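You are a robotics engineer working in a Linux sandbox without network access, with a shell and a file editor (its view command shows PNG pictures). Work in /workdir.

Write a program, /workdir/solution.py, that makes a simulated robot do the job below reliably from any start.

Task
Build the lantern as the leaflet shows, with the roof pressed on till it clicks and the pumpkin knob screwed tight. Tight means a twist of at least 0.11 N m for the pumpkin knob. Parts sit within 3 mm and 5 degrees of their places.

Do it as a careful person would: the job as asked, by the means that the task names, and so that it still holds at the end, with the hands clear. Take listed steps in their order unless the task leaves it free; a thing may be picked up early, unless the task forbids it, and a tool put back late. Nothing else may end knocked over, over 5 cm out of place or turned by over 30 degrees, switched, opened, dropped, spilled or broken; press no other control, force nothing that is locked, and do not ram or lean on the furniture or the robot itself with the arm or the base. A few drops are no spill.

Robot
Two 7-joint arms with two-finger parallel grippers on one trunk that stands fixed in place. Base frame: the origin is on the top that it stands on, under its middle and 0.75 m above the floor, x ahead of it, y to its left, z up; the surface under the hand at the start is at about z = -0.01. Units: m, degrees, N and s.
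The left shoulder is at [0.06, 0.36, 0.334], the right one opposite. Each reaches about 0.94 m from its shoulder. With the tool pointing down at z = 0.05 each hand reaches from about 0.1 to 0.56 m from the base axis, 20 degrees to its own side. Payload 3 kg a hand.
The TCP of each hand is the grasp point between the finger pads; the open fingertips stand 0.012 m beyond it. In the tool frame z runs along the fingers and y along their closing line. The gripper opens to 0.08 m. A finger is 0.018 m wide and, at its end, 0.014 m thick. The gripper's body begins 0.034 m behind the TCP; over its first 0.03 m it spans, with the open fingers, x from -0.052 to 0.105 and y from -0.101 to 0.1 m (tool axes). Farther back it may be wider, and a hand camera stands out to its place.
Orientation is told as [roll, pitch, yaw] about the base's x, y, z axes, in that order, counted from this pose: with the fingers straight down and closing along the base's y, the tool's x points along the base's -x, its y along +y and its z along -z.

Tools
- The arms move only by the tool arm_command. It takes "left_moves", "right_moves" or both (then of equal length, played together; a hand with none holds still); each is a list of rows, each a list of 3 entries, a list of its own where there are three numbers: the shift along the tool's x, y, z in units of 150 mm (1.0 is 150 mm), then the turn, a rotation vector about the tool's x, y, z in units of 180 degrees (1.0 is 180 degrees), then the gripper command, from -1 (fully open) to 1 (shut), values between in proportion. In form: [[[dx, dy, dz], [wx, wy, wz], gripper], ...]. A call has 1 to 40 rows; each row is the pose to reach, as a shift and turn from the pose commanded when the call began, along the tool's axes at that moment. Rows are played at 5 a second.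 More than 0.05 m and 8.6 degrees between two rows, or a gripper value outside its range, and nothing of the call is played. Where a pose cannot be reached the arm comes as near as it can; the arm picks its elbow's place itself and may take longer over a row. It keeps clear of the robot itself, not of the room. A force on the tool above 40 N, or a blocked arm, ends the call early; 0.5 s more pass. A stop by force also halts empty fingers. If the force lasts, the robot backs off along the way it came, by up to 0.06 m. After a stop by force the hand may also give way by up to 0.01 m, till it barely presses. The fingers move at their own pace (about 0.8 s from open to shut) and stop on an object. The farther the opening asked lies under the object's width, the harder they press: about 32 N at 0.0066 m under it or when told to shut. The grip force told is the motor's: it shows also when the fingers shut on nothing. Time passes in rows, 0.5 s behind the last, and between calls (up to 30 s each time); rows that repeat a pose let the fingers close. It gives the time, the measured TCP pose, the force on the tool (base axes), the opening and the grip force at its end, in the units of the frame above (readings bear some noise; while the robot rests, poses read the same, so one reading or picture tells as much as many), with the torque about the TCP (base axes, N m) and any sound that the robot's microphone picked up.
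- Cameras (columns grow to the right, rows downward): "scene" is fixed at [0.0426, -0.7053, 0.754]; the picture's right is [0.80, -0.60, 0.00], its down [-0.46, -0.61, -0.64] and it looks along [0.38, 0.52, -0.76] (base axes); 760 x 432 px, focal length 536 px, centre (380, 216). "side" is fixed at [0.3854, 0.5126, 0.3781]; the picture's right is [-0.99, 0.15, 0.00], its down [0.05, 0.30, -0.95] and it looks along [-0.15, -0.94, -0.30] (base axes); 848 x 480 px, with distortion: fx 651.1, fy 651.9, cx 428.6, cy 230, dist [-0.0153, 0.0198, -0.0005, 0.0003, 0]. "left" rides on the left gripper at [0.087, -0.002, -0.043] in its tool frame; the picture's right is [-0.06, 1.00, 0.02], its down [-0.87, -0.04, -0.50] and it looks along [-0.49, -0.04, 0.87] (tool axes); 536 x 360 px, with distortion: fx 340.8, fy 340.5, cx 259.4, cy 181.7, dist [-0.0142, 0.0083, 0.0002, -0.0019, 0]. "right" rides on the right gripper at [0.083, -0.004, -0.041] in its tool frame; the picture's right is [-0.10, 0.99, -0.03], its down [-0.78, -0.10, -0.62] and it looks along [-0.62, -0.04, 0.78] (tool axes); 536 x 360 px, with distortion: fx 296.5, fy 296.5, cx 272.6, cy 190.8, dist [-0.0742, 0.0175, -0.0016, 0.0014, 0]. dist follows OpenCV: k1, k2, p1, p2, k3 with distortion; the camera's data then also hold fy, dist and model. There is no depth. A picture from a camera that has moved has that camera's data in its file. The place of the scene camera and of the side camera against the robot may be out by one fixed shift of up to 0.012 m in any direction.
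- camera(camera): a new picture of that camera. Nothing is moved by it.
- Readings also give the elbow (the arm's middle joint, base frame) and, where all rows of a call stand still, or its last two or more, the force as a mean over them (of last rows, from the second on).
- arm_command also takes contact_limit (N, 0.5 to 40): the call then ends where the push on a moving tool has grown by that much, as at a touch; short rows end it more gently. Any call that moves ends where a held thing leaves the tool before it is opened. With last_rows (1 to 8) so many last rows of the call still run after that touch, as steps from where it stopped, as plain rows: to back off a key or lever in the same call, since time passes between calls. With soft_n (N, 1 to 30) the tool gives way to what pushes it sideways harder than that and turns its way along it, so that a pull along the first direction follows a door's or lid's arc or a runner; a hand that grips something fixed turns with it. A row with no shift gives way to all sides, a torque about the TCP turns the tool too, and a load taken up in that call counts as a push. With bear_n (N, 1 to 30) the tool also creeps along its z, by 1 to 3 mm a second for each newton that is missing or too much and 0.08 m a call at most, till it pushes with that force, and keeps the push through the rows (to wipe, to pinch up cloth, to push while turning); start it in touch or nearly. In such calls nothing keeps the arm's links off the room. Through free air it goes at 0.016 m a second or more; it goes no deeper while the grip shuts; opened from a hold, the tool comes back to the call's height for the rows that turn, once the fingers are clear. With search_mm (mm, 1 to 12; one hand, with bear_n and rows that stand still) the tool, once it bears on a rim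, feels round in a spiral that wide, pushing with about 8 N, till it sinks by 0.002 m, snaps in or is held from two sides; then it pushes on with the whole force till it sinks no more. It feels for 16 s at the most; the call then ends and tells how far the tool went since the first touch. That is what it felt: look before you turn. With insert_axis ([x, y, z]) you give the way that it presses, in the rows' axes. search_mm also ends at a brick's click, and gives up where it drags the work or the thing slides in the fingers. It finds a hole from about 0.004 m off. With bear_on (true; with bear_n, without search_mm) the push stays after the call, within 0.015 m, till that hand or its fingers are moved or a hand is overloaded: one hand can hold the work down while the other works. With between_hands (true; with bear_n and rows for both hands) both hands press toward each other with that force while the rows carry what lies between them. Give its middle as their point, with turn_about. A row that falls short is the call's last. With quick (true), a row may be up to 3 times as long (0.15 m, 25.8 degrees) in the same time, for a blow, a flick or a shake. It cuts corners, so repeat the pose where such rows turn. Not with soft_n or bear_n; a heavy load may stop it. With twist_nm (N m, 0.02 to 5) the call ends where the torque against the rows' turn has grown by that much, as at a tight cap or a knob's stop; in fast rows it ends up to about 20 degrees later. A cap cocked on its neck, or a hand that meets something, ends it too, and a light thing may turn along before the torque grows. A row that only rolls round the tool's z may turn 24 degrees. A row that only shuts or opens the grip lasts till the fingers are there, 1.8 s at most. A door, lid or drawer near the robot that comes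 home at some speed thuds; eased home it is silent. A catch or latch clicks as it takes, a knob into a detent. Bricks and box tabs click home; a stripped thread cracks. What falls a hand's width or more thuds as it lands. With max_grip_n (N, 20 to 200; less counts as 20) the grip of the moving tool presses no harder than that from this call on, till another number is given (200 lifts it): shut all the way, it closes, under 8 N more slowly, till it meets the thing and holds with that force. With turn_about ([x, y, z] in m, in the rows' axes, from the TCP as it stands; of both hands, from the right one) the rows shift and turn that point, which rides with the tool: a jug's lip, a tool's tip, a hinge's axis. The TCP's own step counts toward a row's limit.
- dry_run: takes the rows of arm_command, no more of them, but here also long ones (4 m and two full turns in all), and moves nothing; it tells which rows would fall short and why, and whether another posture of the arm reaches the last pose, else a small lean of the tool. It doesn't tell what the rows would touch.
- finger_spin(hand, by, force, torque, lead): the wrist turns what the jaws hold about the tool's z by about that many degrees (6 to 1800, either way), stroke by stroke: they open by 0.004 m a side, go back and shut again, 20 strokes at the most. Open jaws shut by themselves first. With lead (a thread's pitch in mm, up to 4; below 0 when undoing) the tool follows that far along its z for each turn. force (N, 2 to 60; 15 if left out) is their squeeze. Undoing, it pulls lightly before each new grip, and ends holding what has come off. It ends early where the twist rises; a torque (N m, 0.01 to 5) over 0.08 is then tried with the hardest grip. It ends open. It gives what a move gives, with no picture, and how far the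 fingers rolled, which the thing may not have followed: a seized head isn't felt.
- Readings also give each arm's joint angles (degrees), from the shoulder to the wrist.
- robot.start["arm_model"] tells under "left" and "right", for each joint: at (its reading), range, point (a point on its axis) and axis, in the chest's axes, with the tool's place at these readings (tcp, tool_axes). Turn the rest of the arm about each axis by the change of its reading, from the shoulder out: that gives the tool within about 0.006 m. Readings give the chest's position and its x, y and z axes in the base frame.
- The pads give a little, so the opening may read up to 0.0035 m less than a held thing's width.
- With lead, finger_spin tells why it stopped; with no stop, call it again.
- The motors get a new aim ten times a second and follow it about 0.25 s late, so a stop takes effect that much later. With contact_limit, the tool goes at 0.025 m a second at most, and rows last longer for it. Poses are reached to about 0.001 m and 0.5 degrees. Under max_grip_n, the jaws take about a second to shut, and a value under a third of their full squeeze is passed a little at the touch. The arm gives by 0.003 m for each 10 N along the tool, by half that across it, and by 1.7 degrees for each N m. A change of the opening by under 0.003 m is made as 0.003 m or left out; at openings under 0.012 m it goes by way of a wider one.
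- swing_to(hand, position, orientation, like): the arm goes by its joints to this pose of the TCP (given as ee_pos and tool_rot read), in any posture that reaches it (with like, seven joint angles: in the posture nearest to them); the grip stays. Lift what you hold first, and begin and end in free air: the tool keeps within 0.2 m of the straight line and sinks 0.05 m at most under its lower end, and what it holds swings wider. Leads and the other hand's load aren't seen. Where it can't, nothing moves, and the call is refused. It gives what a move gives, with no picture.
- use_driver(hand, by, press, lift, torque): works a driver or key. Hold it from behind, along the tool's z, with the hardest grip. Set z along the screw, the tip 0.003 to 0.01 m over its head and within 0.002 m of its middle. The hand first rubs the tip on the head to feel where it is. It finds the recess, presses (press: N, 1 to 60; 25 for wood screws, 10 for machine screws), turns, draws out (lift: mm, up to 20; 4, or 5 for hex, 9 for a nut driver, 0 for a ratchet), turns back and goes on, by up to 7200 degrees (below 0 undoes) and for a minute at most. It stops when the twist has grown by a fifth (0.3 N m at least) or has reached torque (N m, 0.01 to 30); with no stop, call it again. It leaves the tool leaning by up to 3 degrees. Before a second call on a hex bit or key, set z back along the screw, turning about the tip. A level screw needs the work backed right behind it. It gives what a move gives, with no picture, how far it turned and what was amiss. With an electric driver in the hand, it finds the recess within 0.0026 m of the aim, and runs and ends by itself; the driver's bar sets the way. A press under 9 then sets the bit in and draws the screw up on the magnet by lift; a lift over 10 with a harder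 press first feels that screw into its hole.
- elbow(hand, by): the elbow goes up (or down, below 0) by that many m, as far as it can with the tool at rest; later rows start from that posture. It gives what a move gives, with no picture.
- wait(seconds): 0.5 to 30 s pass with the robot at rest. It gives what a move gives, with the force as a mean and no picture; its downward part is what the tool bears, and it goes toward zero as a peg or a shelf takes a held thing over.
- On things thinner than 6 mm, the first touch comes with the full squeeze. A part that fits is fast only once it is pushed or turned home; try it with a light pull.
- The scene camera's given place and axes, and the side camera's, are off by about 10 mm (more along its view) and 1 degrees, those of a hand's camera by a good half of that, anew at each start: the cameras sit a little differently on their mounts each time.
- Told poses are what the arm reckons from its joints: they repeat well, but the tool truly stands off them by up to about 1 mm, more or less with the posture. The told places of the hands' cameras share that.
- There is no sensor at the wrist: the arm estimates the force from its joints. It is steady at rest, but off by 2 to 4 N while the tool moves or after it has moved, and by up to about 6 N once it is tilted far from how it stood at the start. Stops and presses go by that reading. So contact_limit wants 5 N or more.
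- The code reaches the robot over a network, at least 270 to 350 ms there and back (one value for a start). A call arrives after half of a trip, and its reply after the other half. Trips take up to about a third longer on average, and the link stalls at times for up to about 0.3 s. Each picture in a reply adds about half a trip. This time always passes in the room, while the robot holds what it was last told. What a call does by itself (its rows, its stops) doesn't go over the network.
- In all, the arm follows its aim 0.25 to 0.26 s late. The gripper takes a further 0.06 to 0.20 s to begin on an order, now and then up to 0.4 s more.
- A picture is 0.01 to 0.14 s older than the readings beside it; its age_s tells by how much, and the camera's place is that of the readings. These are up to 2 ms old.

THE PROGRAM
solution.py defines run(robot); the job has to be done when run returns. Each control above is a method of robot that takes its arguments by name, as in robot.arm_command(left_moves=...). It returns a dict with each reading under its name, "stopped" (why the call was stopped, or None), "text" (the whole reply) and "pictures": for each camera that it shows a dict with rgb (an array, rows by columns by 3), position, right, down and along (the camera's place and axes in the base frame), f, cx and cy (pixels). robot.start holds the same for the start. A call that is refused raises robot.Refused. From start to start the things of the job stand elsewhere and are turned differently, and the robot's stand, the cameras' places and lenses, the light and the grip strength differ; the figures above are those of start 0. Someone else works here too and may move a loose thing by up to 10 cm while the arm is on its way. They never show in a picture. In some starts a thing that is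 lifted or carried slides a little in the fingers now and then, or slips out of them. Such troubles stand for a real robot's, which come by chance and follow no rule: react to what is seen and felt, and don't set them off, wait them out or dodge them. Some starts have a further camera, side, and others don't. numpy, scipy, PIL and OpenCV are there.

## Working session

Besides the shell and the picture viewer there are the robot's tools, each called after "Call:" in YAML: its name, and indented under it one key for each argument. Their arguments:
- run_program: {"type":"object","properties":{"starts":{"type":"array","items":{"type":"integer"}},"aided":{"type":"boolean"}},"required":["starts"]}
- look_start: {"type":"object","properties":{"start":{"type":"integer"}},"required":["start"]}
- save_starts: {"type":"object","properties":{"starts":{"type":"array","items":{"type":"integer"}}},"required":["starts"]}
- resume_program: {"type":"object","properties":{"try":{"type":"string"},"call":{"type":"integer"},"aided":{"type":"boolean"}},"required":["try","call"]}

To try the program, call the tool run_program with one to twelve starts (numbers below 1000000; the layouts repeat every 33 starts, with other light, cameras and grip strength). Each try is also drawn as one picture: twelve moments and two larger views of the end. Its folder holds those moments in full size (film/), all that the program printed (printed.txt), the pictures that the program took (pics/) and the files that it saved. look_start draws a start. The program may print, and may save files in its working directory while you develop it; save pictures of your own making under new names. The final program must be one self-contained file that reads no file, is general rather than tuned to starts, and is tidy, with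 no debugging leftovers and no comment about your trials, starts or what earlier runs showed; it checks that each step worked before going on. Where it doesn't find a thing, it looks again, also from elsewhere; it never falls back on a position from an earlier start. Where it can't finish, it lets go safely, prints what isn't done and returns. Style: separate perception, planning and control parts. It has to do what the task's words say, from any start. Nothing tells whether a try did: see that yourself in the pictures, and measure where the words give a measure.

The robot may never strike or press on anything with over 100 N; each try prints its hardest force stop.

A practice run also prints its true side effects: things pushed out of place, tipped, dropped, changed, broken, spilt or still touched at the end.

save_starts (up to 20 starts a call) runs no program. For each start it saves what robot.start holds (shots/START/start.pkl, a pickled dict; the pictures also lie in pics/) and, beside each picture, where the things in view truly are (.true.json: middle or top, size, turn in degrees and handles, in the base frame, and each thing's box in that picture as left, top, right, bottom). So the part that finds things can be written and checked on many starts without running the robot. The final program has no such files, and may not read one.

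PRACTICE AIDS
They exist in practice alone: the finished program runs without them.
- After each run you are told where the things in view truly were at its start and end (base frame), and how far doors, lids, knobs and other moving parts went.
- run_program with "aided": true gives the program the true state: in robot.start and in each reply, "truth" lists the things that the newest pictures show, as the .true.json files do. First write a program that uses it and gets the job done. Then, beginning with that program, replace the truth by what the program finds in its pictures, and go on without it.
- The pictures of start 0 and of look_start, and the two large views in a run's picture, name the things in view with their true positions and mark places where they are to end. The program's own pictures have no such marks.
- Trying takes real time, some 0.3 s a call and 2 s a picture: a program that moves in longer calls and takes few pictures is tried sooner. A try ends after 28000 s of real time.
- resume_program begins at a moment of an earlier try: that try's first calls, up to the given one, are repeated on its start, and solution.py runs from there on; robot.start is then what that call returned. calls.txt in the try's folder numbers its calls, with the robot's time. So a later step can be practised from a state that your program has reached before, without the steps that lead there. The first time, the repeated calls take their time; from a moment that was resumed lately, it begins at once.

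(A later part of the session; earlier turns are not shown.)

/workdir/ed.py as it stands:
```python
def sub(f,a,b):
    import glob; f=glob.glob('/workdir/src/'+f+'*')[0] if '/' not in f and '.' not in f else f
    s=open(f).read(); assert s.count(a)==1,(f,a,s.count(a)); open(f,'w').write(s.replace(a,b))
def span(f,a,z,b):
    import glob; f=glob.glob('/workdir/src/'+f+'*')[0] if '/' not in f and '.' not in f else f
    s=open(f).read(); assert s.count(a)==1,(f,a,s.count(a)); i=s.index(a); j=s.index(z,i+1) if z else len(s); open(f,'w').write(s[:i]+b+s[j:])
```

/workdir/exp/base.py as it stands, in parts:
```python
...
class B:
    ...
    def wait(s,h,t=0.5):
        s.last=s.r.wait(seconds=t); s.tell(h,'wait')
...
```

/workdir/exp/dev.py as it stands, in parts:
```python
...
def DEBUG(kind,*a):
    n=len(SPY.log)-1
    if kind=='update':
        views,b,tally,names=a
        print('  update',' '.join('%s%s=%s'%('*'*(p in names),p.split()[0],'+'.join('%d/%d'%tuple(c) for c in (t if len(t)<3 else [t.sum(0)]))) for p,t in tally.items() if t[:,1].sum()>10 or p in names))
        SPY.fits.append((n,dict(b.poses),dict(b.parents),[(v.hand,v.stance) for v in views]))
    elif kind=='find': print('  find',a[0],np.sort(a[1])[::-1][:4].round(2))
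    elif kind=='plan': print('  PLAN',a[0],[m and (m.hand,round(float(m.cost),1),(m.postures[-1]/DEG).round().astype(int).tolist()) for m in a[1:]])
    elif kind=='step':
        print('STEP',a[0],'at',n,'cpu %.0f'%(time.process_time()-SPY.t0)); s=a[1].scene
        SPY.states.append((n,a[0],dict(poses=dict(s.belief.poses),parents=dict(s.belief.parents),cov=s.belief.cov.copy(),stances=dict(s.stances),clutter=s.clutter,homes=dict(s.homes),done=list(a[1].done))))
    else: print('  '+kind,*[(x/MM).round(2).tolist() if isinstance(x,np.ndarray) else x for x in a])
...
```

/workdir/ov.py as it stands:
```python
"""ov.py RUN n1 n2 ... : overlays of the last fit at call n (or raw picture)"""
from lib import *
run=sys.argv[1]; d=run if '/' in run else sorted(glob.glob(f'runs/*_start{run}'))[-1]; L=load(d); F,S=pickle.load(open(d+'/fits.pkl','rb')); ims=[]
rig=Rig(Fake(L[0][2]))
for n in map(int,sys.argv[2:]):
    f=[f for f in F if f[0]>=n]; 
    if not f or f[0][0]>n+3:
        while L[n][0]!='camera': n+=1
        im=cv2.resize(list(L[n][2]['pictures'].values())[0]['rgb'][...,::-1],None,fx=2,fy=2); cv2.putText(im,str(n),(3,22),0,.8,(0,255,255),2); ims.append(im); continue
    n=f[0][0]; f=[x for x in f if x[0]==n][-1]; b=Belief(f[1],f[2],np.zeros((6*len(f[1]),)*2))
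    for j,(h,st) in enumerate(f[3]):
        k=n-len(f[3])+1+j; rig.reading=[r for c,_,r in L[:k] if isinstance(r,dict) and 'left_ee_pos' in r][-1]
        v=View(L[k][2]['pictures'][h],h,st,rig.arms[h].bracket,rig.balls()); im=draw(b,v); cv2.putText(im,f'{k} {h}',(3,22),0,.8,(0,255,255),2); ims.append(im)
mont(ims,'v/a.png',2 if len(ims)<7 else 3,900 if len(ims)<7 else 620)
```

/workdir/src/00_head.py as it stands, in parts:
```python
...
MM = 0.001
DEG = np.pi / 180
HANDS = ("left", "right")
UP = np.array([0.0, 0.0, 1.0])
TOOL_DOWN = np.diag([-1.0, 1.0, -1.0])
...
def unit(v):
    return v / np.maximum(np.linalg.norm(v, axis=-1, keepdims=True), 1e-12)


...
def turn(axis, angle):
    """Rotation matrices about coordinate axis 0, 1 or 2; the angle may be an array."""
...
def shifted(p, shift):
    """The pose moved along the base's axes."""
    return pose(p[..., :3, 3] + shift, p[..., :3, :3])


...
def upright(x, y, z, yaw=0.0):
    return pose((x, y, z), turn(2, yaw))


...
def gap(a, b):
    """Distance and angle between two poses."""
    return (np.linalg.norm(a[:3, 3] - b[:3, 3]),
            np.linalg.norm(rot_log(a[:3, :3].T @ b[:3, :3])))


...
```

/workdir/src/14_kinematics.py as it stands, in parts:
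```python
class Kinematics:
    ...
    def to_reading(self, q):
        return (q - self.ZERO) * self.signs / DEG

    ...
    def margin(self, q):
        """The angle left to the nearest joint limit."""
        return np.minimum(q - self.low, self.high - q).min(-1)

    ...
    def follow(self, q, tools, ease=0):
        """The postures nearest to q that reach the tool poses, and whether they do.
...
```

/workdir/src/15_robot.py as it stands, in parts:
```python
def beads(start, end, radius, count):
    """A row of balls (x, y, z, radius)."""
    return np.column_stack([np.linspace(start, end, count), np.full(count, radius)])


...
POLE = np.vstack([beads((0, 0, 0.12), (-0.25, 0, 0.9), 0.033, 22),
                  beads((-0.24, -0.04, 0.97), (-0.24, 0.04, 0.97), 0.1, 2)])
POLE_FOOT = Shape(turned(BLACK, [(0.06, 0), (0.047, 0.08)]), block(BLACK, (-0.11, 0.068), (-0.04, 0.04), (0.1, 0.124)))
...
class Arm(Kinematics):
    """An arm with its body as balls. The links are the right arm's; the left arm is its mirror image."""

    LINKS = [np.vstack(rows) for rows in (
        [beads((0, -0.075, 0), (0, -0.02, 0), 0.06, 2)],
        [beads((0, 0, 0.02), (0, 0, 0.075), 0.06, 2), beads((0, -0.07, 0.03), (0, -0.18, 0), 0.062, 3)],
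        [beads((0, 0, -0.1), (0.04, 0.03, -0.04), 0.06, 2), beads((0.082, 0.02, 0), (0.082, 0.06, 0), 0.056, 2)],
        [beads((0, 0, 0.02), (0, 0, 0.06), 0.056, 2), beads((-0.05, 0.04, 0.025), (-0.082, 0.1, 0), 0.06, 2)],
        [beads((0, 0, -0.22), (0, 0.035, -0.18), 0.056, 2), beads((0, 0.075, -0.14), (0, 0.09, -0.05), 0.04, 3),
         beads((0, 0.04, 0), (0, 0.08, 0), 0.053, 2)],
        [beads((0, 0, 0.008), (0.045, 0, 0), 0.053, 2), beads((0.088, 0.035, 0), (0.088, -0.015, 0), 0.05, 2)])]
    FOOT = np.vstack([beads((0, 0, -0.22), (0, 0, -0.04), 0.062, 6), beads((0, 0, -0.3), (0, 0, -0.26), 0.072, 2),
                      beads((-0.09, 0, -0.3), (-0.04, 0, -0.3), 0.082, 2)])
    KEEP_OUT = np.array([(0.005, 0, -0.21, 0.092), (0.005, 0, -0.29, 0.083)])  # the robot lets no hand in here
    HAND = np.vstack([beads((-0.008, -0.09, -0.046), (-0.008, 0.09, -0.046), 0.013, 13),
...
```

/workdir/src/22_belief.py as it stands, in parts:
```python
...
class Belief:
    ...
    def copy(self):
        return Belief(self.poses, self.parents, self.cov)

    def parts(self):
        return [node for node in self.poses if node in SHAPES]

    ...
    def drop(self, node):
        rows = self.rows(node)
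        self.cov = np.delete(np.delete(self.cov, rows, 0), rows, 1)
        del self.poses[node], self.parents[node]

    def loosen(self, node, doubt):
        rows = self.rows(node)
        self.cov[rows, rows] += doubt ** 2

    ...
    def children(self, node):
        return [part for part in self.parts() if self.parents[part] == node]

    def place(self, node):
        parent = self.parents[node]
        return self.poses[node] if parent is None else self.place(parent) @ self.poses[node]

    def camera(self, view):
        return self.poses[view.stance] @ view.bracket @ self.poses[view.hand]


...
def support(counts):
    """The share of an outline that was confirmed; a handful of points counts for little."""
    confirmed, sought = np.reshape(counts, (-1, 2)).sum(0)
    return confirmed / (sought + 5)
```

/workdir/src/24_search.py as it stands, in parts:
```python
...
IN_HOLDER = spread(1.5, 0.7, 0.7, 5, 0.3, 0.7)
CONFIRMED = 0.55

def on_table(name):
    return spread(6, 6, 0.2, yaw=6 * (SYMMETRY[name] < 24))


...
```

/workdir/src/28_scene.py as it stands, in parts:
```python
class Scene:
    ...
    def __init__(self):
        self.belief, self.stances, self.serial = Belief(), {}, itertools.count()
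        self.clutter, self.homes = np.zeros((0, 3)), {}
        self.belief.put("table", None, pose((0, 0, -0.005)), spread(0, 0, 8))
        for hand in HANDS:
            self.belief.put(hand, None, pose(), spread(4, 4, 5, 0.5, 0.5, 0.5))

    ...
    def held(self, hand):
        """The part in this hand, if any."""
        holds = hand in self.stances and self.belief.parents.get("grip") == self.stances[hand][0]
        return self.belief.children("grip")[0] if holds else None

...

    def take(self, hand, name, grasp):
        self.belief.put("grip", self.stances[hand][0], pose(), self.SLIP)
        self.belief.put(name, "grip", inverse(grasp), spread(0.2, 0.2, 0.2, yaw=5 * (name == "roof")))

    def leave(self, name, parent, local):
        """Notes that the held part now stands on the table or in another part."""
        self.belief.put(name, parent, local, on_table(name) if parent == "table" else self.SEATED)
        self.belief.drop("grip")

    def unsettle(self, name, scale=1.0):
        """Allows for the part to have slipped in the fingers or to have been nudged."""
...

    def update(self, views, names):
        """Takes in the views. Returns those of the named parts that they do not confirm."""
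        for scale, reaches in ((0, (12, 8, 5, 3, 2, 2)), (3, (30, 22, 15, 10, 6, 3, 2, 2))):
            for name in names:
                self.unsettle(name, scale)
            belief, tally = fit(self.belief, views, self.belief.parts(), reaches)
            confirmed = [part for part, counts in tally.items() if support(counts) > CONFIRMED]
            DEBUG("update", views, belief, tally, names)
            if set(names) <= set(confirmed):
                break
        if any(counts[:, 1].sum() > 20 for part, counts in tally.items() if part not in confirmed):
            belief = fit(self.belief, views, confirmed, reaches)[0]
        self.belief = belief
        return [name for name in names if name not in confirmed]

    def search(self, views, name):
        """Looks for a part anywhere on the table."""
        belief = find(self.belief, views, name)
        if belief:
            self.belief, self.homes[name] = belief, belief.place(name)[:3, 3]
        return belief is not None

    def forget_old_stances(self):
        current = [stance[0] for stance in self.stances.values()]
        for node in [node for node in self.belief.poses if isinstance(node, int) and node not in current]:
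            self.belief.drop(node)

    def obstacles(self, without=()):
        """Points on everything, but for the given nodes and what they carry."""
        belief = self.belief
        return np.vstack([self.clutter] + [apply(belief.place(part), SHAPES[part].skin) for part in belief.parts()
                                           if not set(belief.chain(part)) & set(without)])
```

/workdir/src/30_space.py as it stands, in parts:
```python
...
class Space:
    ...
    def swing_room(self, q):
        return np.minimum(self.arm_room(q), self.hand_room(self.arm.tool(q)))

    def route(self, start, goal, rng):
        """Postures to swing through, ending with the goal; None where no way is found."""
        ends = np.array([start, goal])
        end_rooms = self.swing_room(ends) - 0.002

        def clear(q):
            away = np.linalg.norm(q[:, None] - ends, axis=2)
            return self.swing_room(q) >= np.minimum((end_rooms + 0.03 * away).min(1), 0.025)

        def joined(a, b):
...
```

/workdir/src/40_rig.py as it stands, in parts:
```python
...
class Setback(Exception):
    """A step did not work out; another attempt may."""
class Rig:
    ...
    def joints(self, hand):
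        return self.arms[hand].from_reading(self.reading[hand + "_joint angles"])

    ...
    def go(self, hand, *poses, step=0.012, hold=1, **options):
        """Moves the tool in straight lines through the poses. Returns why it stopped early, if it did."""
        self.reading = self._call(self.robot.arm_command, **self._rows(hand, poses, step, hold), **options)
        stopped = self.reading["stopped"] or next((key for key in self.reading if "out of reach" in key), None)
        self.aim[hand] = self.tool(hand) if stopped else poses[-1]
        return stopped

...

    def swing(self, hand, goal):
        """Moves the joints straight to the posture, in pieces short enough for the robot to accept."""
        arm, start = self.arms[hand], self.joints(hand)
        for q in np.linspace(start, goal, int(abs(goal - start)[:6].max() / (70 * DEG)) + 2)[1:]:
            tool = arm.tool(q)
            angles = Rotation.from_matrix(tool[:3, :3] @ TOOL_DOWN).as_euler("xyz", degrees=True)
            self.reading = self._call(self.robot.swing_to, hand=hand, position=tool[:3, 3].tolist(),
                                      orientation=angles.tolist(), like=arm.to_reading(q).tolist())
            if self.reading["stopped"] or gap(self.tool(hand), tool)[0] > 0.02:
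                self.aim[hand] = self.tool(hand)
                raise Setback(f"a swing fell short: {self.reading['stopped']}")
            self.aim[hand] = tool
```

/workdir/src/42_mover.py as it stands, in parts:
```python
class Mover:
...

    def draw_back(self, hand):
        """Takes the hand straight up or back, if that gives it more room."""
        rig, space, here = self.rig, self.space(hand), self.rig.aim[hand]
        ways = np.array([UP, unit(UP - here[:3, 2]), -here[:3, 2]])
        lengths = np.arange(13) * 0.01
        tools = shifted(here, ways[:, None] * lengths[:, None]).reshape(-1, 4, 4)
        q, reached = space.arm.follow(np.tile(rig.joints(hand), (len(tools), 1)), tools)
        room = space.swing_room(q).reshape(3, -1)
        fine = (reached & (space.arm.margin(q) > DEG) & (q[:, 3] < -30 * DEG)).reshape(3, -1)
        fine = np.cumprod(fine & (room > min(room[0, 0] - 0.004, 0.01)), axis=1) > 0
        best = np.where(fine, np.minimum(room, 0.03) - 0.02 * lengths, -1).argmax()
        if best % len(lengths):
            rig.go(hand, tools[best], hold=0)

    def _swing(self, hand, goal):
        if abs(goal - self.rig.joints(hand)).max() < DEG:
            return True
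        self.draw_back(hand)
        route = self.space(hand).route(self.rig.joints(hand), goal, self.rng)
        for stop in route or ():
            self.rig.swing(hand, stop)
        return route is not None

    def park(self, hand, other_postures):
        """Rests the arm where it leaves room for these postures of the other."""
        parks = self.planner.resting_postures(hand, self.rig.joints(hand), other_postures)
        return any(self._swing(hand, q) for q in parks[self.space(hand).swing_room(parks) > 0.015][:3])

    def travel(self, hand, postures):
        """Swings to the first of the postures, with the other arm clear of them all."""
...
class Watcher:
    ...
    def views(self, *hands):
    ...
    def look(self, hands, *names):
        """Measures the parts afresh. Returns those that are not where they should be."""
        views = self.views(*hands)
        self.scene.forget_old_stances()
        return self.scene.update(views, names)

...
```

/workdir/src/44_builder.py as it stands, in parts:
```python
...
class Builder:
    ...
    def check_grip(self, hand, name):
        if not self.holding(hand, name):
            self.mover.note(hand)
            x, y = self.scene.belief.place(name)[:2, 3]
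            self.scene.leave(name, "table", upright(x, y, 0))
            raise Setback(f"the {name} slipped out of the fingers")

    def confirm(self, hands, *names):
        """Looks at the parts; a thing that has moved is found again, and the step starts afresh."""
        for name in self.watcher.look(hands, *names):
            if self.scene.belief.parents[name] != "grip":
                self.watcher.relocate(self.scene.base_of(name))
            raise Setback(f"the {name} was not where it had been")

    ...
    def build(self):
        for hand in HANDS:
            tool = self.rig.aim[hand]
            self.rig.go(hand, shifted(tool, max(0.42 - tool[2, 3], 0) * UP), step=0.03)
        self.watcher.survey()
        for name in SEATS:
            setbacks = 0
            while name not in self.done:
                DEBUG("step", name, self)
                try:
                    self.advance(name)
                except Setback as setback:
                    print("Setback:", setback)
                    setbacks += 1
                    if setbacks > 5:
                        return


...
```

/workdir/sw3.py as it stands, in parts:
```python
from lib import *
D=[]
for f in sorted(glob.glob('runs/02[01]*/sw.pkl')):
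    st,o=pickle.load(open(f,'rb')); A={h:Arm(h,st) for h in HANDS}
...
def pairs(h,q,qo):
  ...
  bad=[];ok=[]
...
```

View /workdir/v/a.png

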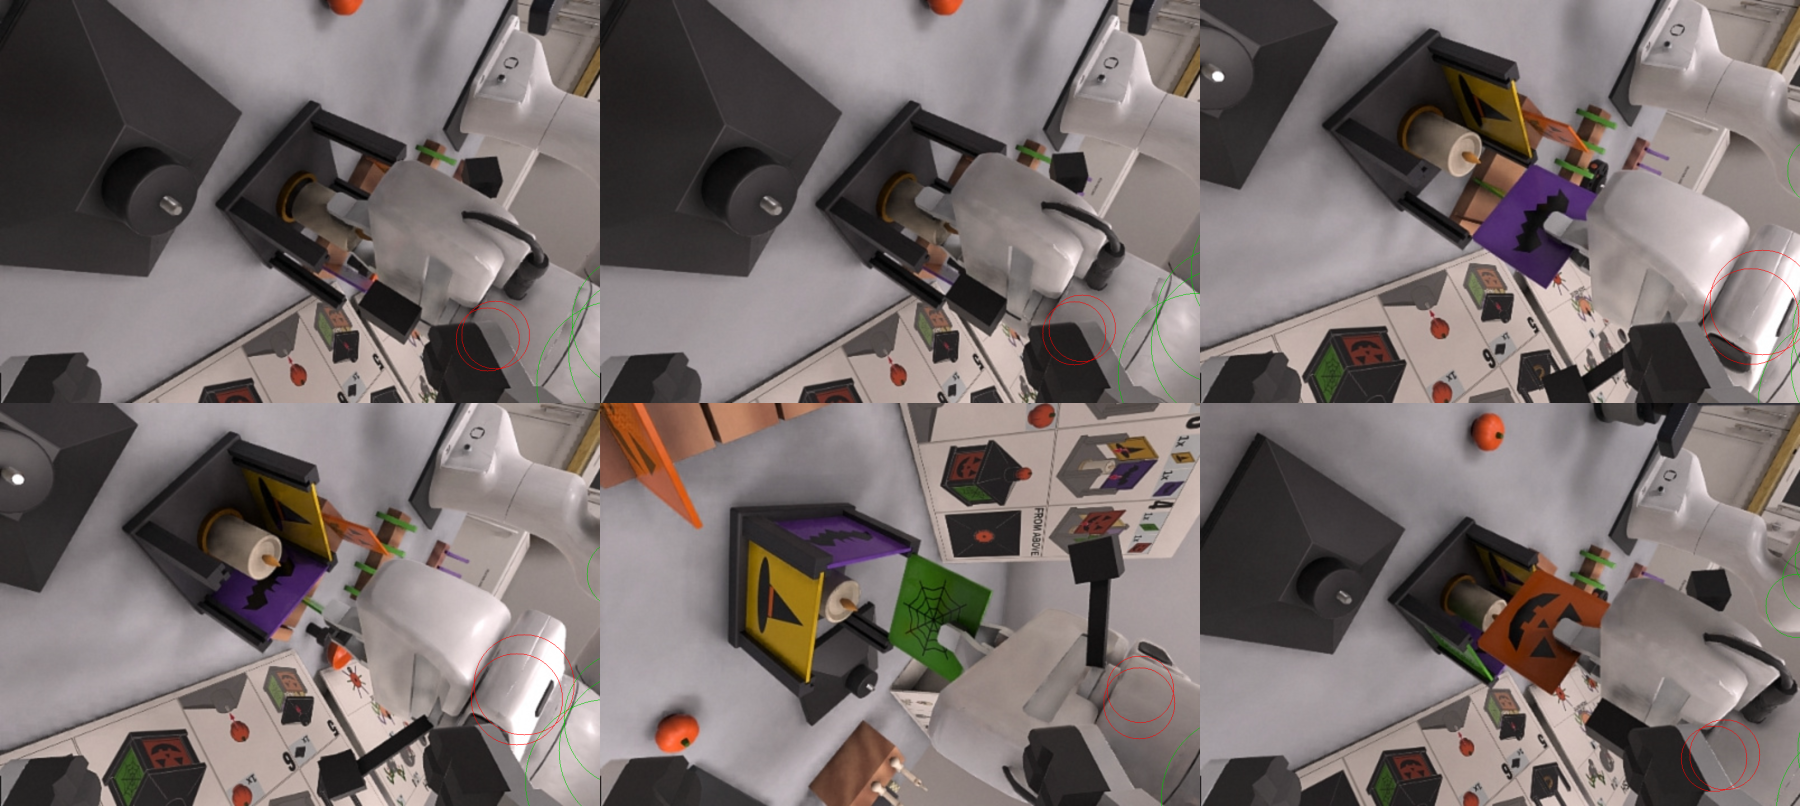

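```bash
cd /workdir && ./sh 1 | grep -v swing_to | sed -n '/#7[6-9] camera/,/#140/p' | cut -c1-200 | grep -v "camera\| go " | head -50; ./sh 2 | sed -n '/STEP candle/,/#84/p' | cut -c1-200 | grep -v swing_to; python3 ov.py 1 82 127 130
```

```text
Traceback (most recent call last):
  File "/workdir/ov.py", line 3, in <module>
    run=sys.argv[1]; d=run if '/' in run else sorted(glob.glob(f'runs/*_start{run}'))[-1]; L=load(d); F,S=pickle.load(open(d+'/fits.pkl','rb')); ims=[]
                                                                                             ~~~~^^^
  File "/workdir/lib.py", line 17, in load
    L=pickle.load(open(d+'/log.pkl','rb'))
                  ~~~~^^^^^^^^^^^^^^^^^^^
FileNotFoundError: [Errno 2] No such file or directory: 'runs/021_start1/log.pkl'
```

View /workdir/v/a.png

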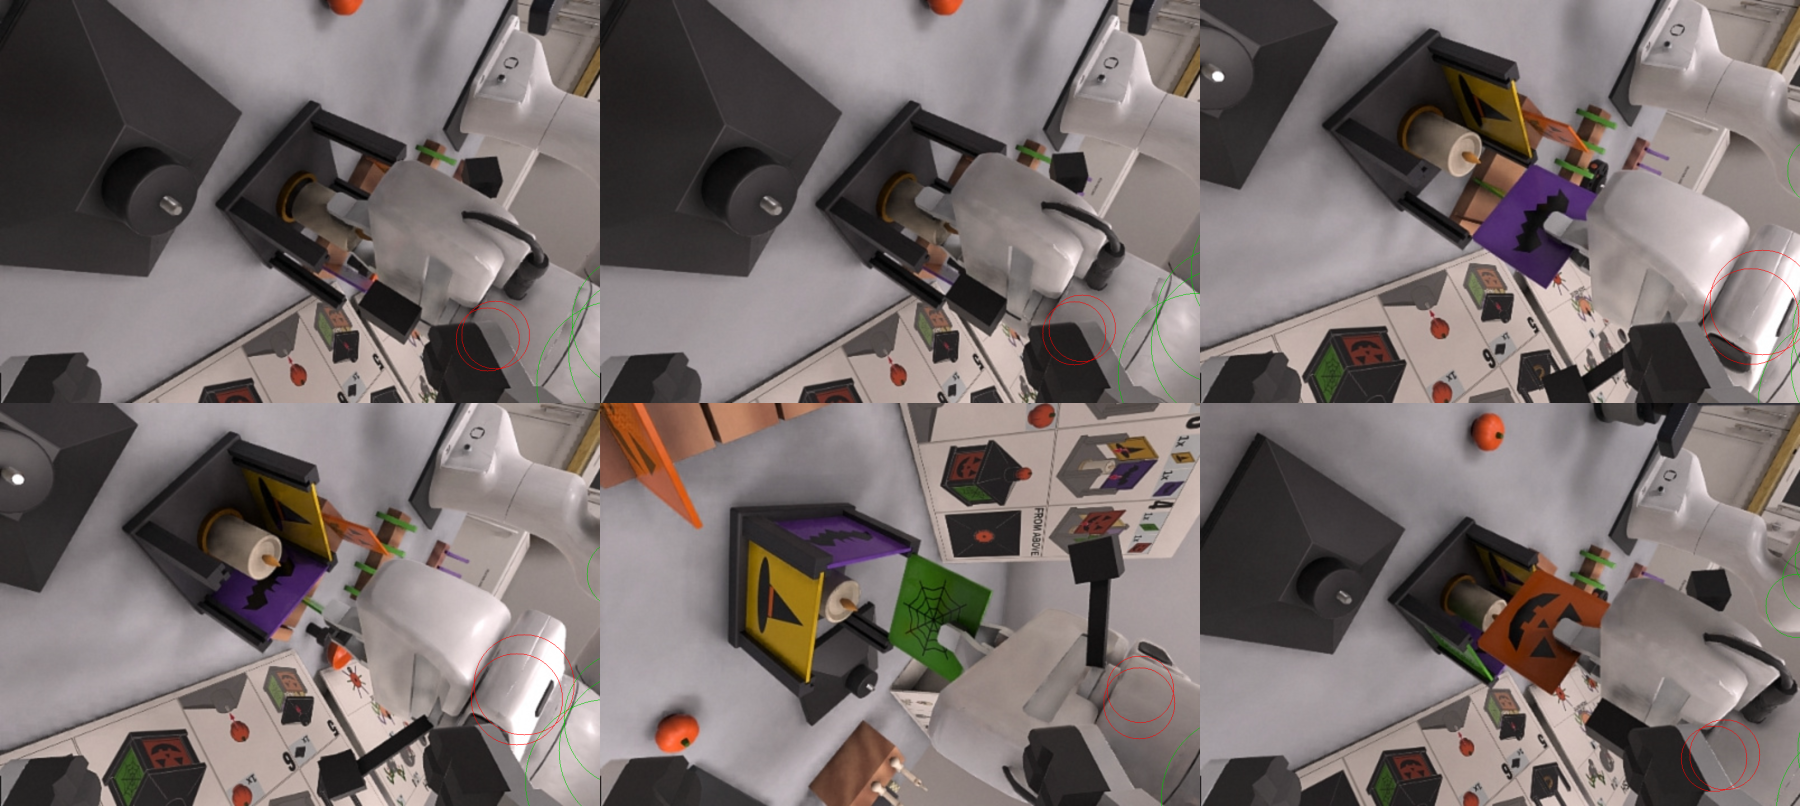

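```bash
cd /workdir && mkdir -p old && mv runs/020_* runs/021_* old/ && sed -i 's#runs/02\[01\]#old/02[01]#' sw3.py; sed -i 's#^from lib import \*#from lib import *\nos.system("rm -f v/a.png")#' ov.py; ./sh 1 | sed -n '/STEP candle/,/#84/p;/STEP yellow/,/#140/p' | grep -v "camera\|swing_to" | cut -c1-200 | head -36; ./sh 2 | sed -n '/STEP candle/,/#79/p' | cut -c1-200 | grep -v "swing_to\|camera" | head -20
```

```text
STEP candle at 66 cpu 16
  PLAN candle [('right',0.8,[-31,20,0,-145,0,166,-106]),None]
  #67 go right 100.4 [0.037,-0.6788,0.3941] [-3.2,28.8,-100.6] q [-91 -23  -3 131  -1 101   7]  F [0.5,-0.9,0.6] -0.07 g 0.054 0.1 
  update frame=157/216 holder=20/31 *candle=98/101 knob=31/35
  #72 dry_run right {}
  #73 go right 111.1 [0.4481,-0.5896,0.072] [-0.1,0.0,75.2] q [ -32   15    1  146   -1   18 -105]  F [-1.1,-1.1,2.6] 0.16 g 0.054 0.0 
  update frame=16/69 *candle=0/140
  update frame=15/63 *candle=0/121
  find candle [0.88 0.23 0.21 0.19]
Setback: the candle was not where it had been
STEP candle at 83 cpu 18
  PLAN candle [('right',0.9,[-37,14,0,-159,0,173,53]),None]
  #84 go right 129.4 [0.3502,-0.5957,0.3043] [0.3,0.6,-6.7] q [-41 -29   2 151   1  58 -33]  F [1.0,-2.7,-0.4] 0.05 g 0.054 0.1 
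STEP candle at 94 cpu 19
  #95 go right 149.4 [0.3591,-0.5858,0.1474] [0.1,0.2,-89.8] q [-37  -8   0 161   0  27  52]  F [0.9,-0.9,-2.1] -0.01 g 0.0376 30.8 
  update *frame=103/126+415/429 holder=27/27+47/53 yellow=38/42+0/0 purple=46/57+11/50 green=44/47+22/37 orange=24/31+0/0 roof=36/36+0/0 knob=20/23+38/42 *candle=29/37+92/99
  misfit candle [[-0.01,-0.2,-97.91],[-0.01,-0.2,-97.99],[-0.01,-0.2,-97.85],[-0.01,-0.2,-98.05]]
  #104 go right 171.4 [0.3622,-0.4807,0.0684] [0.2,0.3,95.0] q [ -20    4   -2  168   -2    8 -115]  F [-1.1,0.1,2.0] 0.03 g 0.0376 31.1 
  update *frame=72/90+352/456 holder=27/27+20/26 yellow=39/42+0/0 purple=52/57+7/12 green=44/48+0/4 orange=24/31+0/0 knob=23/23+8/9 *candle=20/22+83/99
  misfit candle [[0.11,0.4,-4.54],[0.11,0.4,-4.47],[0.11,0.4,-4.53],[0.11,0.4,-4.47]]
  #108 go right 176.9 [0.3624,-0.4804,0.064] [-0.1,0.2,95.0] q [ -20    5   -1  168    0    7 -117]  F [-0.7,-1.8,1.4] -0.02 g 0.0376 30.9 
  update *frame=66/86+339/456 holder=27/27+19/25 yellow=42/45+0/0 purple=52/57+8/10 green=43/48+0/4 orange=24/32+0/0 knob=23/23+10/13 *candle=17/18+87/99
  misfit candle [[-0.14,-0.06,-0.16],[-0.14,-0.06,-0.3],[-0.14,-0.06,-0.21],[-0.14,-0.06,-0.25]]
  #112 go right 181.8 [0.3623,-0.4802,0.0569] [-0.1,0.2,95.0] q [ -20    7   -1  168    0    5 -117]  F [0.1,-1.4,2.5] 0.06 g 0.0376 30.8 
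  update *frame=55/77+292/430 holder=26/27+17/20 yellow=43/45+0/0 purple=52/57+6/9 green=44/48+0/0 orange=24/32+0/0 knob=22/23+10/13 *candle=9/11+48/57
  depth candle [[-0.22,0.12,4.78],[-0.22,0.12,4.63],[-0.22,0.12,4.65],[-0.22,0.12,4.76]]
  #116 go right 185.8 [0.3624,-0.4803,0.0565] [-0.1,0.2,95.0] q [ -20    7   -1  168    0    5 -117]  F [-0.3,-0.9,3.7] 0.06 g 0.0376 30.9 
  #117 go right 187.3 [0.3624,-0.4803,0.0565] [-0.1,0.2,95.0] q [ -20    7   -1  168    0    5 -117]  F [0.0,-1.1,1.6] 0.07 g 0.0505 0.0 
  #118 go right 189.5 [0.3621,-0.4801,0.1162] [-0.1,0.2,95.0] q [ -20   -9   -2  170   -1   19 -116]  F [0.7,-1.0,-0.3] -0.04 g 0.0505 0.0 
  update frame=89/109+393/459 holder=27/27+67/73 yellow=42/45+17/18 purple=53/57+11/26 green=43/48+11/21 orange=24/32+11/13 roof=18/19+0/0 knob=21/23+29/35 *candle=30/32+67/83
  seated candle [[0.16,-0.13,-0.06],[0.16,-0.13,-0.07],[0.16,-0.13,0.01],[0.16,-0.13,-0.14]]
STEP yellow pane at 121 cpu 21
STEP yellow pane at 121 cpu 21
  PLAN yellow pane [('right',3.0,[0,1,-1,-169,-42,165,-40]),None]
  PLAN yellow pane [('right',3.0,[0,1,-1,-169,-42,165,-40]),None]
  #122 go right 196.4 [0.3622,-0.4802,0.1161] [-0.1,0.2,95.0] q [ -20   -9   -2  170   -1   19 -116]  F [0.6,-1.0,-0.4] -0.04 g 0.0196 0.0 
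STEP candle at 65 cpu 15
  PLAN candle [('left',0.0,[-79,20,0,-147,0,167,116]),None]
  #66 go left 92.9 [0.1428,0.0622,0.3987] [4.0,33.0,-74.4] q [ 76 -22   1 130  -3 106   1]  F [0.7,-1.3,-0.4] 0.05 g 0.054 0.0 
  update *candle=0/91 knob=16/19
  update *candle=3/92 knob=16/19
  find candle [0.81 0.15 0.15 0.14]
Setback: the candle was not where it had been
STEP candle at 78 cpu 17
  PLAN candle [('left',0.1,[-73,23,0,-141,0,164,32]),None]
  #79 go left 115.6 [0.1273,0.0331,0.3004] [3.7,4.6,-79.4] q [ 76 -34   4 155  -2  63   1]  F [0.5,-1.1,0.0] -0.02 g 0.054 0.1 
STEP candle at 89 cpu 18
  update *frame=366/393+158/203 holder=28/32+50/51 purple=16/19+21/25 green=16/19+22/33 orange=0/0+15/17 roof=96/98+90/94 knob=0/0+18/19 *candle=72/85+47/57
  misfit candle [[-0.25,0.3,-97.8],[-0.25,0.3,-97.85],[-0.26,0.3,-97.87],[-0.25,0.3,-97.78]]
  #98 go left 152.9 [0.3277,-0.1428,0.0662] [0.1,-0.2,-29.5] q [ 67  29  -4 122   4  28  30]  F [0.1,-0.7,0.7] 0.05 g 0.0375 35.6 
  update *frame=332/460+82/132 holder=0/0+24/26 purple=0/0+21/25 roof=45/46+91/94 knob=0/0+18/19 *candle=71/77+28/38
  misfit candle [[0.54,-0.69,-4.55],[0.54,-0.69,-4.51],[0.54,-0.69,-4.6],[0.54,-0.69,-4.46]]
  #102 go left 158.2 [0.3284,-0.1435,0.061] [0.0,-0.4,-29.7] q [ 66  30  -4 122   4  28  30]  F [-0.9,-0.5,1.1] 0.11 g 0.0375 35.5 
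  update *frame=323/463+79/131 holder=0/0+22/24 purple=0/0+21/25 roof=36/36+91/94 knob=0/0+19/19 *candle=73/77+26/37
  misfit candle [[-0.28,0.06,0.55],[-0.28,0.06,0.53],[-0.28,0.06,0.53],[-0.28,0.06,0.55]]
  #106 go left 163.8 [0.3278,-0.1432,0.0617] [0.2,-0.1,-29.7] q [ 66  30  -4 122   4  28  30]  F [-0.7,-0.6,1.0] 0.03 g 0.0375 36.1 
```

```bash
cd /workdir && ./sh 1 | sed -n '/#122 /,/#141/p' | grep -v "camera\|swing_to" | cut -c1-200 | head -16; ./sh 5 | sed -n '/STEP candle/,/#79/p' | cut -c1-230 | grep -v "swing_to\|camera" | head -12;  ./sh 2 | sed -n '/#140 /,/#144/p' | cut -c1-330; python3 ov.py 1 128 131
```

```text
  #122 go right 196.4 [0.3622,-0.4802,0.1161] [-0.1,0.2,95.0] q [ -20   -9   -2  170   -1   19 -116]  F [0.6,-1.0,-0.4] -0.04 g 0.0196 0.0 
  update frame=41/51 holder=77/86 *yellow=48/66 purple=22/64 green=59/65 orange=72/74
  #129 dry_run right {}
  #130 go right 211.3 [0.3521,-0.3369,0.0974] [-0.1,10.0,81.0] q [  0  -8   4 172 -28  20 -51]  F [0.6,-0.6,2.4] 0.09 g 0.0196 0.1 
  update frame=70/89 holder=102/110 *yellow=40/70 purple=27/40 green=72/77 orange=60/78
  update frame=70/90 holder=102/112 *yellow=24/69 purple=25/40 green=73/77 orange=61/79
  #133 go right 214.8 [0.3516,-0.3369,0.1071] [-0.1,10.0,81.0] q [  1 -11   4 173 -25  22 -53]  F [-0.4,-1.6,-0.5] -0.1 g 0.0196 0.1 
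  find holder [0.86 0.86 0.86 0.86]
Setback: the yellow pane was not where it had been
STEP yellow pane at 139 cpu 27
  PLAN yellow pane [('right',3.0,[0,1,-1,-169,-43,165,-40]),None]
  #140 go right 229.8 [0.3984,-0.1781,0.264] [-42.7,38.4,8.8] q [ 40   8   0 122 -21 101  21]  F [-1.1,-3.7,-0.4] 0.07 g 0.0196 0.0 
STEP candle at 66 cpu 16
  PLAN candle [('left',0.0,[-78,24,0,-138,0,162,-3]),None]
  #67 go left 100.4 [0.1374,0.0501,0.3985] [-2.7,26.4,-80.0] q [ 73 -25   2 132   1 100  -5]  F [1.2,0.3,-1.0] 0.16 g 0.054 0.1 
  update frame=152/195 holder=22/23 roof=30/30 *candle=76/81 knob=32/37
  #72 dry_run left {}
  #73 go left 109.9 [0.1602,-0.1196,0.0733] [0.0,0.0,-75.2] q [ 76  19   2 139  -2  22   4]  F [-1.2,-0.1,0.5] 0.13 g 0.054 0.0 
  update frame=74/118 *candle=96/107 knob=22/25
  #76 go left 114.1 [0.1599,-0.1193,0.0431] [0.1,0.0,-75.2] q [ 76  24   2 138  -2  18   5]  F [-0.7,0.9,2.3] 0.1 g 0.054 0.0 
  #77 go left 115.5 [0.1599,-0.1192,0.0432] [0.0,0.0,-75.2] q [ 76  24   2 138  -2  18   5]  F [-0.7,1.1,2.3] 0.11 g 0.0379 39.6 
  #78 go left 117.7 [0.1607,-0.1189,0.0984] [0.0,0.0,-75.2] q [ 75  15   3 139  -2  25   4]  F [-0.8,0.5,-1.1] 0.02 g 0.0 20.1 {'stopped': 'stopped in row 8 (left hand): the held thing left the tool; the commanded pose is now the 
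Setback: the candle slipped out of the fingers
STEP candle at 78 cpu 18
  #140 go left 211.6 [0.3144,0.0217,0.0641] [0.1,0.1,-95.9] q [ 50  14   2 151  -3  15 -41]  F [-0.6,-1.3,1.7] 0.12 g 0.0204 0.0 
  #141 go left 213.1 [0.3182,0.0208,0.0641] [0.1,0.1,-95.9] q [ 50  14   2 150  -3  15 -41]  F [-1.5,0.0,0.1] -0.08 g 0.0204 0.2 
  #142 go left 214.5 [0.3182,0.0208,0.0641] [0.2,0.1,-95.9] q [ 50  14   2 150  -3  15 -41]  F [-1.3,-0.2,0.1] -0.07 g 0.003 35.9 
  #143 go left 216.1 [0.3177,0.0208,0.1001] [0.2,0.1,-96.0] q [ 49   8   3 152  -2  21 -42]  F [0.8,-0.5,-2.3] -0.14 g 0.0 25.1 {'stopped': 'stopped in row 5 (left hand): the held thing left the tool; the commanded pose is now the measured one','stopped in row 5 (left hand)': 'the held thing left the tool; the commanded pose is 
Setback: the yellow pane slipped out of the fingers
STEP yellow pane at 143 cpu 24
  PLAN yellow pane [('left',1.7,[-53,14,0,-151,0,165,127]),None]
  #144 go left 220.5 [0.3178,0.0209,0.0996] [0.1,0.1,-95.9] q [ 49   8   3 151  -2  21 -42]  F [0.3,-0.3,-1.9] -0.11 g 0.0201 0.1 
```

View /workdir/v/a.png

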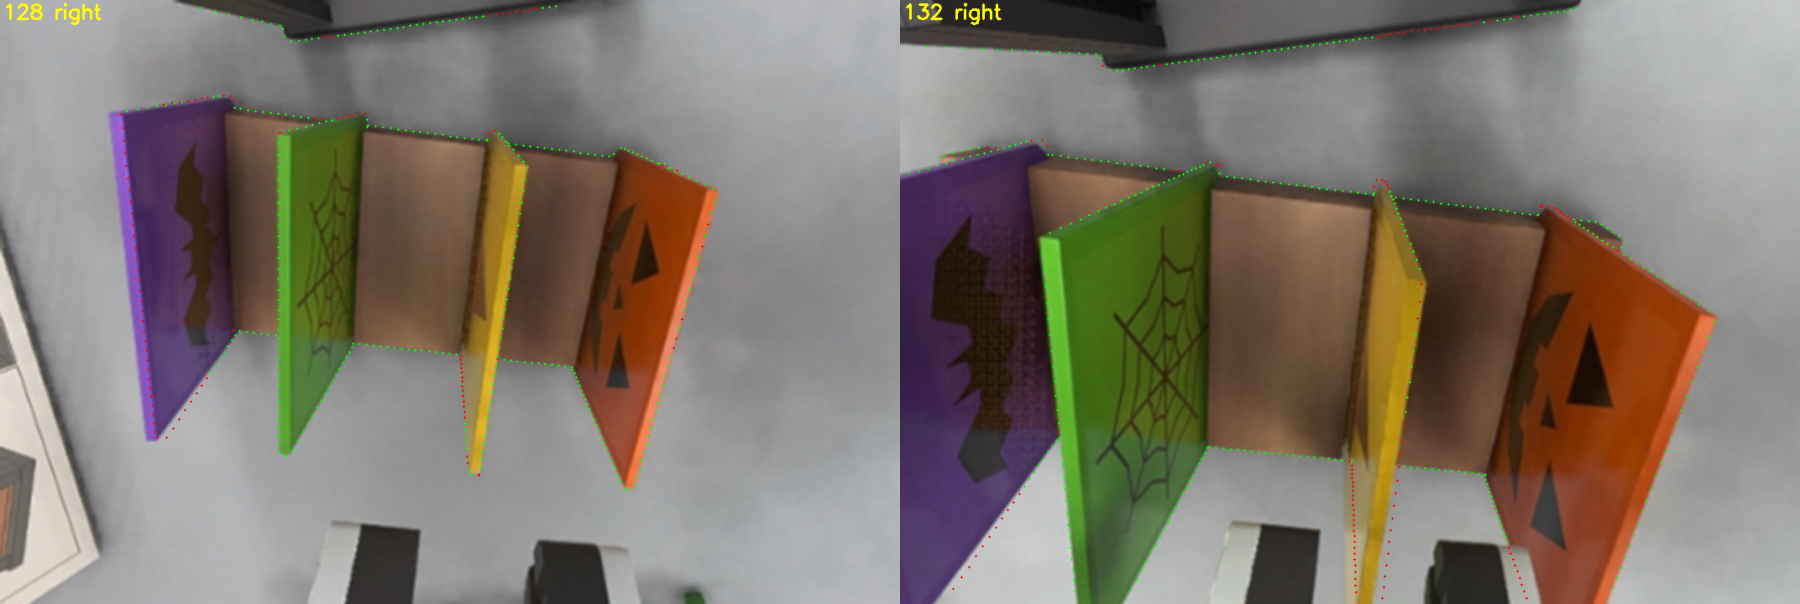

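```bash
cd /workdir && python3 - <<'E'
from ed import *
sub('15',"[beads((0, 0, 0.02), (0, 0, 0.075), 0.06, 2),","[beads((0, 0, 0.02), (0, -0.012, 0.077), 0.065, 2),")
sub('15',"beads((0.082, 0.02, 0), (0.082, 0.06, 0), 0.056, 2)]","beads((0.08, 0.02, 0), (0.078, 0.058, 0), 0.06, 2)]")
sub('15',"(-0.24, 0.04, 0.97), 0.1, 2)","(-0.24, 0.04, 0.97), 0.16, 2)")
# routes that avoid refused postures
sub('30','''    def route(self, start, goal, rng):
        """Postures to swing through, ending with the goal; None where no way is found."""''','''    def route(self, start, goal, rng, avoided=()):
        """Postures to swing through, past the avoided ones and ending with the goal; None where no way is found."""''')
sub('30','''            return self.swing_room(q) >= np.minimum((end_rooms + 0.03 * away).min(1), 0.025)
''','''            wide = [np.linalg.norm(q - bad, axis=1) > 0.5 * np.linalg.norm(bad - ends, axis=1).min() for bad in avoided]
            return np.all([self.swing_room(q) >= np.minimum((end_rooms + 0.03 * away).min(1), 0.025), *wide], axis=0)
''')
span('40','    def swing(self, hand, goal):',None,'''    def swing(self, hand, stops):
        """Moves the joints straight through the postures. Returns the posture that it could not pass, if any."""
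        arm, path = self.arms[hand], [self.joints(hand)]
        for stop in stops:
            path += list(np.linspace(path[-1], stop, int(abs(stop - path[-1])[:6].max() / (70 * DEG)) + 2)[1:])
        for last, q in zip(path, path[1:]):
            tool = arm.tool(q)
            angles = Rotation.from_matrix(tool[:3, :3] @ TOOL_DOWN).as_euler("xyz", degrees=True)
            try:
                self.reading = self.robot.swing_to(hand=hand, position=tool[:3, 3].tolist(),
                                                   orientation=angles.tolist(), like=arm.to_reading(q).tolist())
            except self.robot.Refused:
                return (last + q) / 2
            self.aim[hand] = self.tool(hand)
            if self.reading["stopped"]:
                raise Setback(f"a swing fell short: {self.reading['stopped']}")
            if gap(self.tool(hand), tool)[0] > 0.01 or abs(self.joints(hand) - q)[[1, 3, 5]].max() > 12 * DEG:
                return (last + q) / 2
            self.aim[hand] = tool
        return None


''')
span('42','    def draw_back(self, hand):','    def park(','''    def draw_back(self, hand):
        """Takes the hand up or back in a straight line, if that gives it more room."""
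        rig, space, here = self.rig, self.space(hand), self.rig.aim[hand]
        slanted = turn(2, np.arange(8) * np.pi / 4) @ unit(np.array([1.0, 0, 1]))
        ways, lengths = np.vstack([UP, unit(UP - here[:3, 2]), -here[:3, 2], slanted]), np.arange(13) * 0.01
        tools = shifted(here, ways[:, None] * lengths[:, None]).reshape(-1, 4, 4)
        q, reached = space.arm.follow(np.tile(rig.joints(hand), (len(tools), 1)), tools)
        room = space.swing_room(q).reshape(len(ways), -1)
        fine = (reached & (space.arm.margin(q) > DEG) & (q[:, 3] < -30 * DEG)).reshape(room.shape)
        fine = np.cumprod(fine & (room > min(room[0, 0] - 0.004, 0.01)), axis=1) > 0
        merit = np.minimum(room, 0.03) - 0.02 * lengths
        merit[-len(slanted):] -= 0.008
        best = np.where(fine, merit, -1).argmax()
        if best % len(lengths):
            rig.go(hand, tools[best], hold=0)

    def _swing(self, hand, goal):
        rig, avoided = self.rig, []
        while abs(goal - rig.joints(hand)).max() > DEG:
            self.draw_back(hand)
            route = self.space(hand).route(rig.joints(hand), goal, self.rng, avoided) if len(avoided) < 3 else None
            if route is None:
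                return False
            avoided.append(rig.swing(hand, route))
            if avoided[-1] is None:
                break
        return True

''')
span('28','    def update(self, views, names):','    def search(','''    def update(self, views, names):
        """Takes in the views. Returns those of the named parts that they do not confirm."""
        trials = []
        for scale, reaches in ((0, (12, 8, 5, 3, 2, 2)), (3, (30, 22, 15, 10, 6, 3, 2, 2))):
            for name in names:
                self.unsettle(name, scale)
            belief, tally = fit(self.belief, views, self.belief.parts(), reaches)
            DEBUG("update", views, belief, tally, names)
            shares = [support(tally[name]) for name in names]
            trials.append((sum(shares) - 0.03 * scale, self.belief.copy(), reaches, belief, tally))
            if min(shares, default=1) > CONFIRMED:
                break
        _, prior, reaches, self.belief, tally = max(trials, key=lambda trial: trial[0])
        confirmed = [part for part, counts in tally.items() if support(counts) > STILL_THERE]
        if any(counts[:, 1].sum() > 20 for part, counts in tally.items() if part not in confirmed):
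            self.belief = fit(prior, views, confirmed, reaches)[0]
        return [name for name in names if name not in confirmed]

    def age(self):
        """Lets old measurements fade, so that an error in them does not last."""
        belief, current = self.belief, [stance[0] for stance in self.stances.values()]
        for node in [node for node in belief.poses if isinstance(node, int) and node not in current]:
            belief.drop(node)
        for part in belief.children("table"):
            belief.loosen(part, 0.015 * on_table(part))
        for pane in belief.children("holder"):
            belief.loosen(pane, 0.25 * IN_HOLDER)

''')
span('28','    def forget_old_stances(self):','    def obstacles(','')
sub('42','        self.scene.forget_old_stances()\n','        self.scene.age()\n')
sub('42','        scene.forget_old_stances()\n','        scene.age()\n')
sub('24','CONFIRMED = 0.55','CONFIRMED, STILL_THERE = 0.55, 0.42  # shares of an outline: to find a part, and to keep it')
sub('28','''    def take(self, hand, name, grasp):
''','''    def take(self, hand, name, grasp):
        self.taken_from = self.belief.parents[name], self.belief.poses[name]
''')
sub('28',"self.clutter, self.homes = np.zeros((0, 3)), {}","self.clutter, self.homes, self.taken_from = np.zeros((0, 3)), {}, None")
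sub('44','''            x, y = self.scene.belief.place(name)[:2, 3]
            self.scene.leave(name, "table", upright(x, y, 0))
''','''            DEBUG("slip", name, self)
            self.scene.leave(name, *self.scene.taken_from)
            self.scene.unsettle(name)
''')
sub('44',"""if setbacks > 5:""","""if setbacks > 5 or "to be found" in str(setback):""")
sub('exp/dev.py',"    elif kind=='step':","""    elif kind=='slip':
        sc=a[1].scene; p,l=sc.taken_from; SPY.wait(seconds=1.5); r=SPY.camera(camera='scene'); [SPY.camera(camera=h) for h in HANDS if sc.held(h)]
        T=[t for t in (r.get('truth') or [])+(SPY.truth or []) if t['name'].endswith({'knob':'pumpkin knob'}.get(a[0],a[0]))]
        print('SLIP',a[0],((sc.belief.place(a[0])-sc.belief.place(p)@l)[:3,3]/MM).round()); print('  truth',T[:1])
    elif kind=='step':""")
E
./mk exp/dev.py
```

```text
(no output)
```

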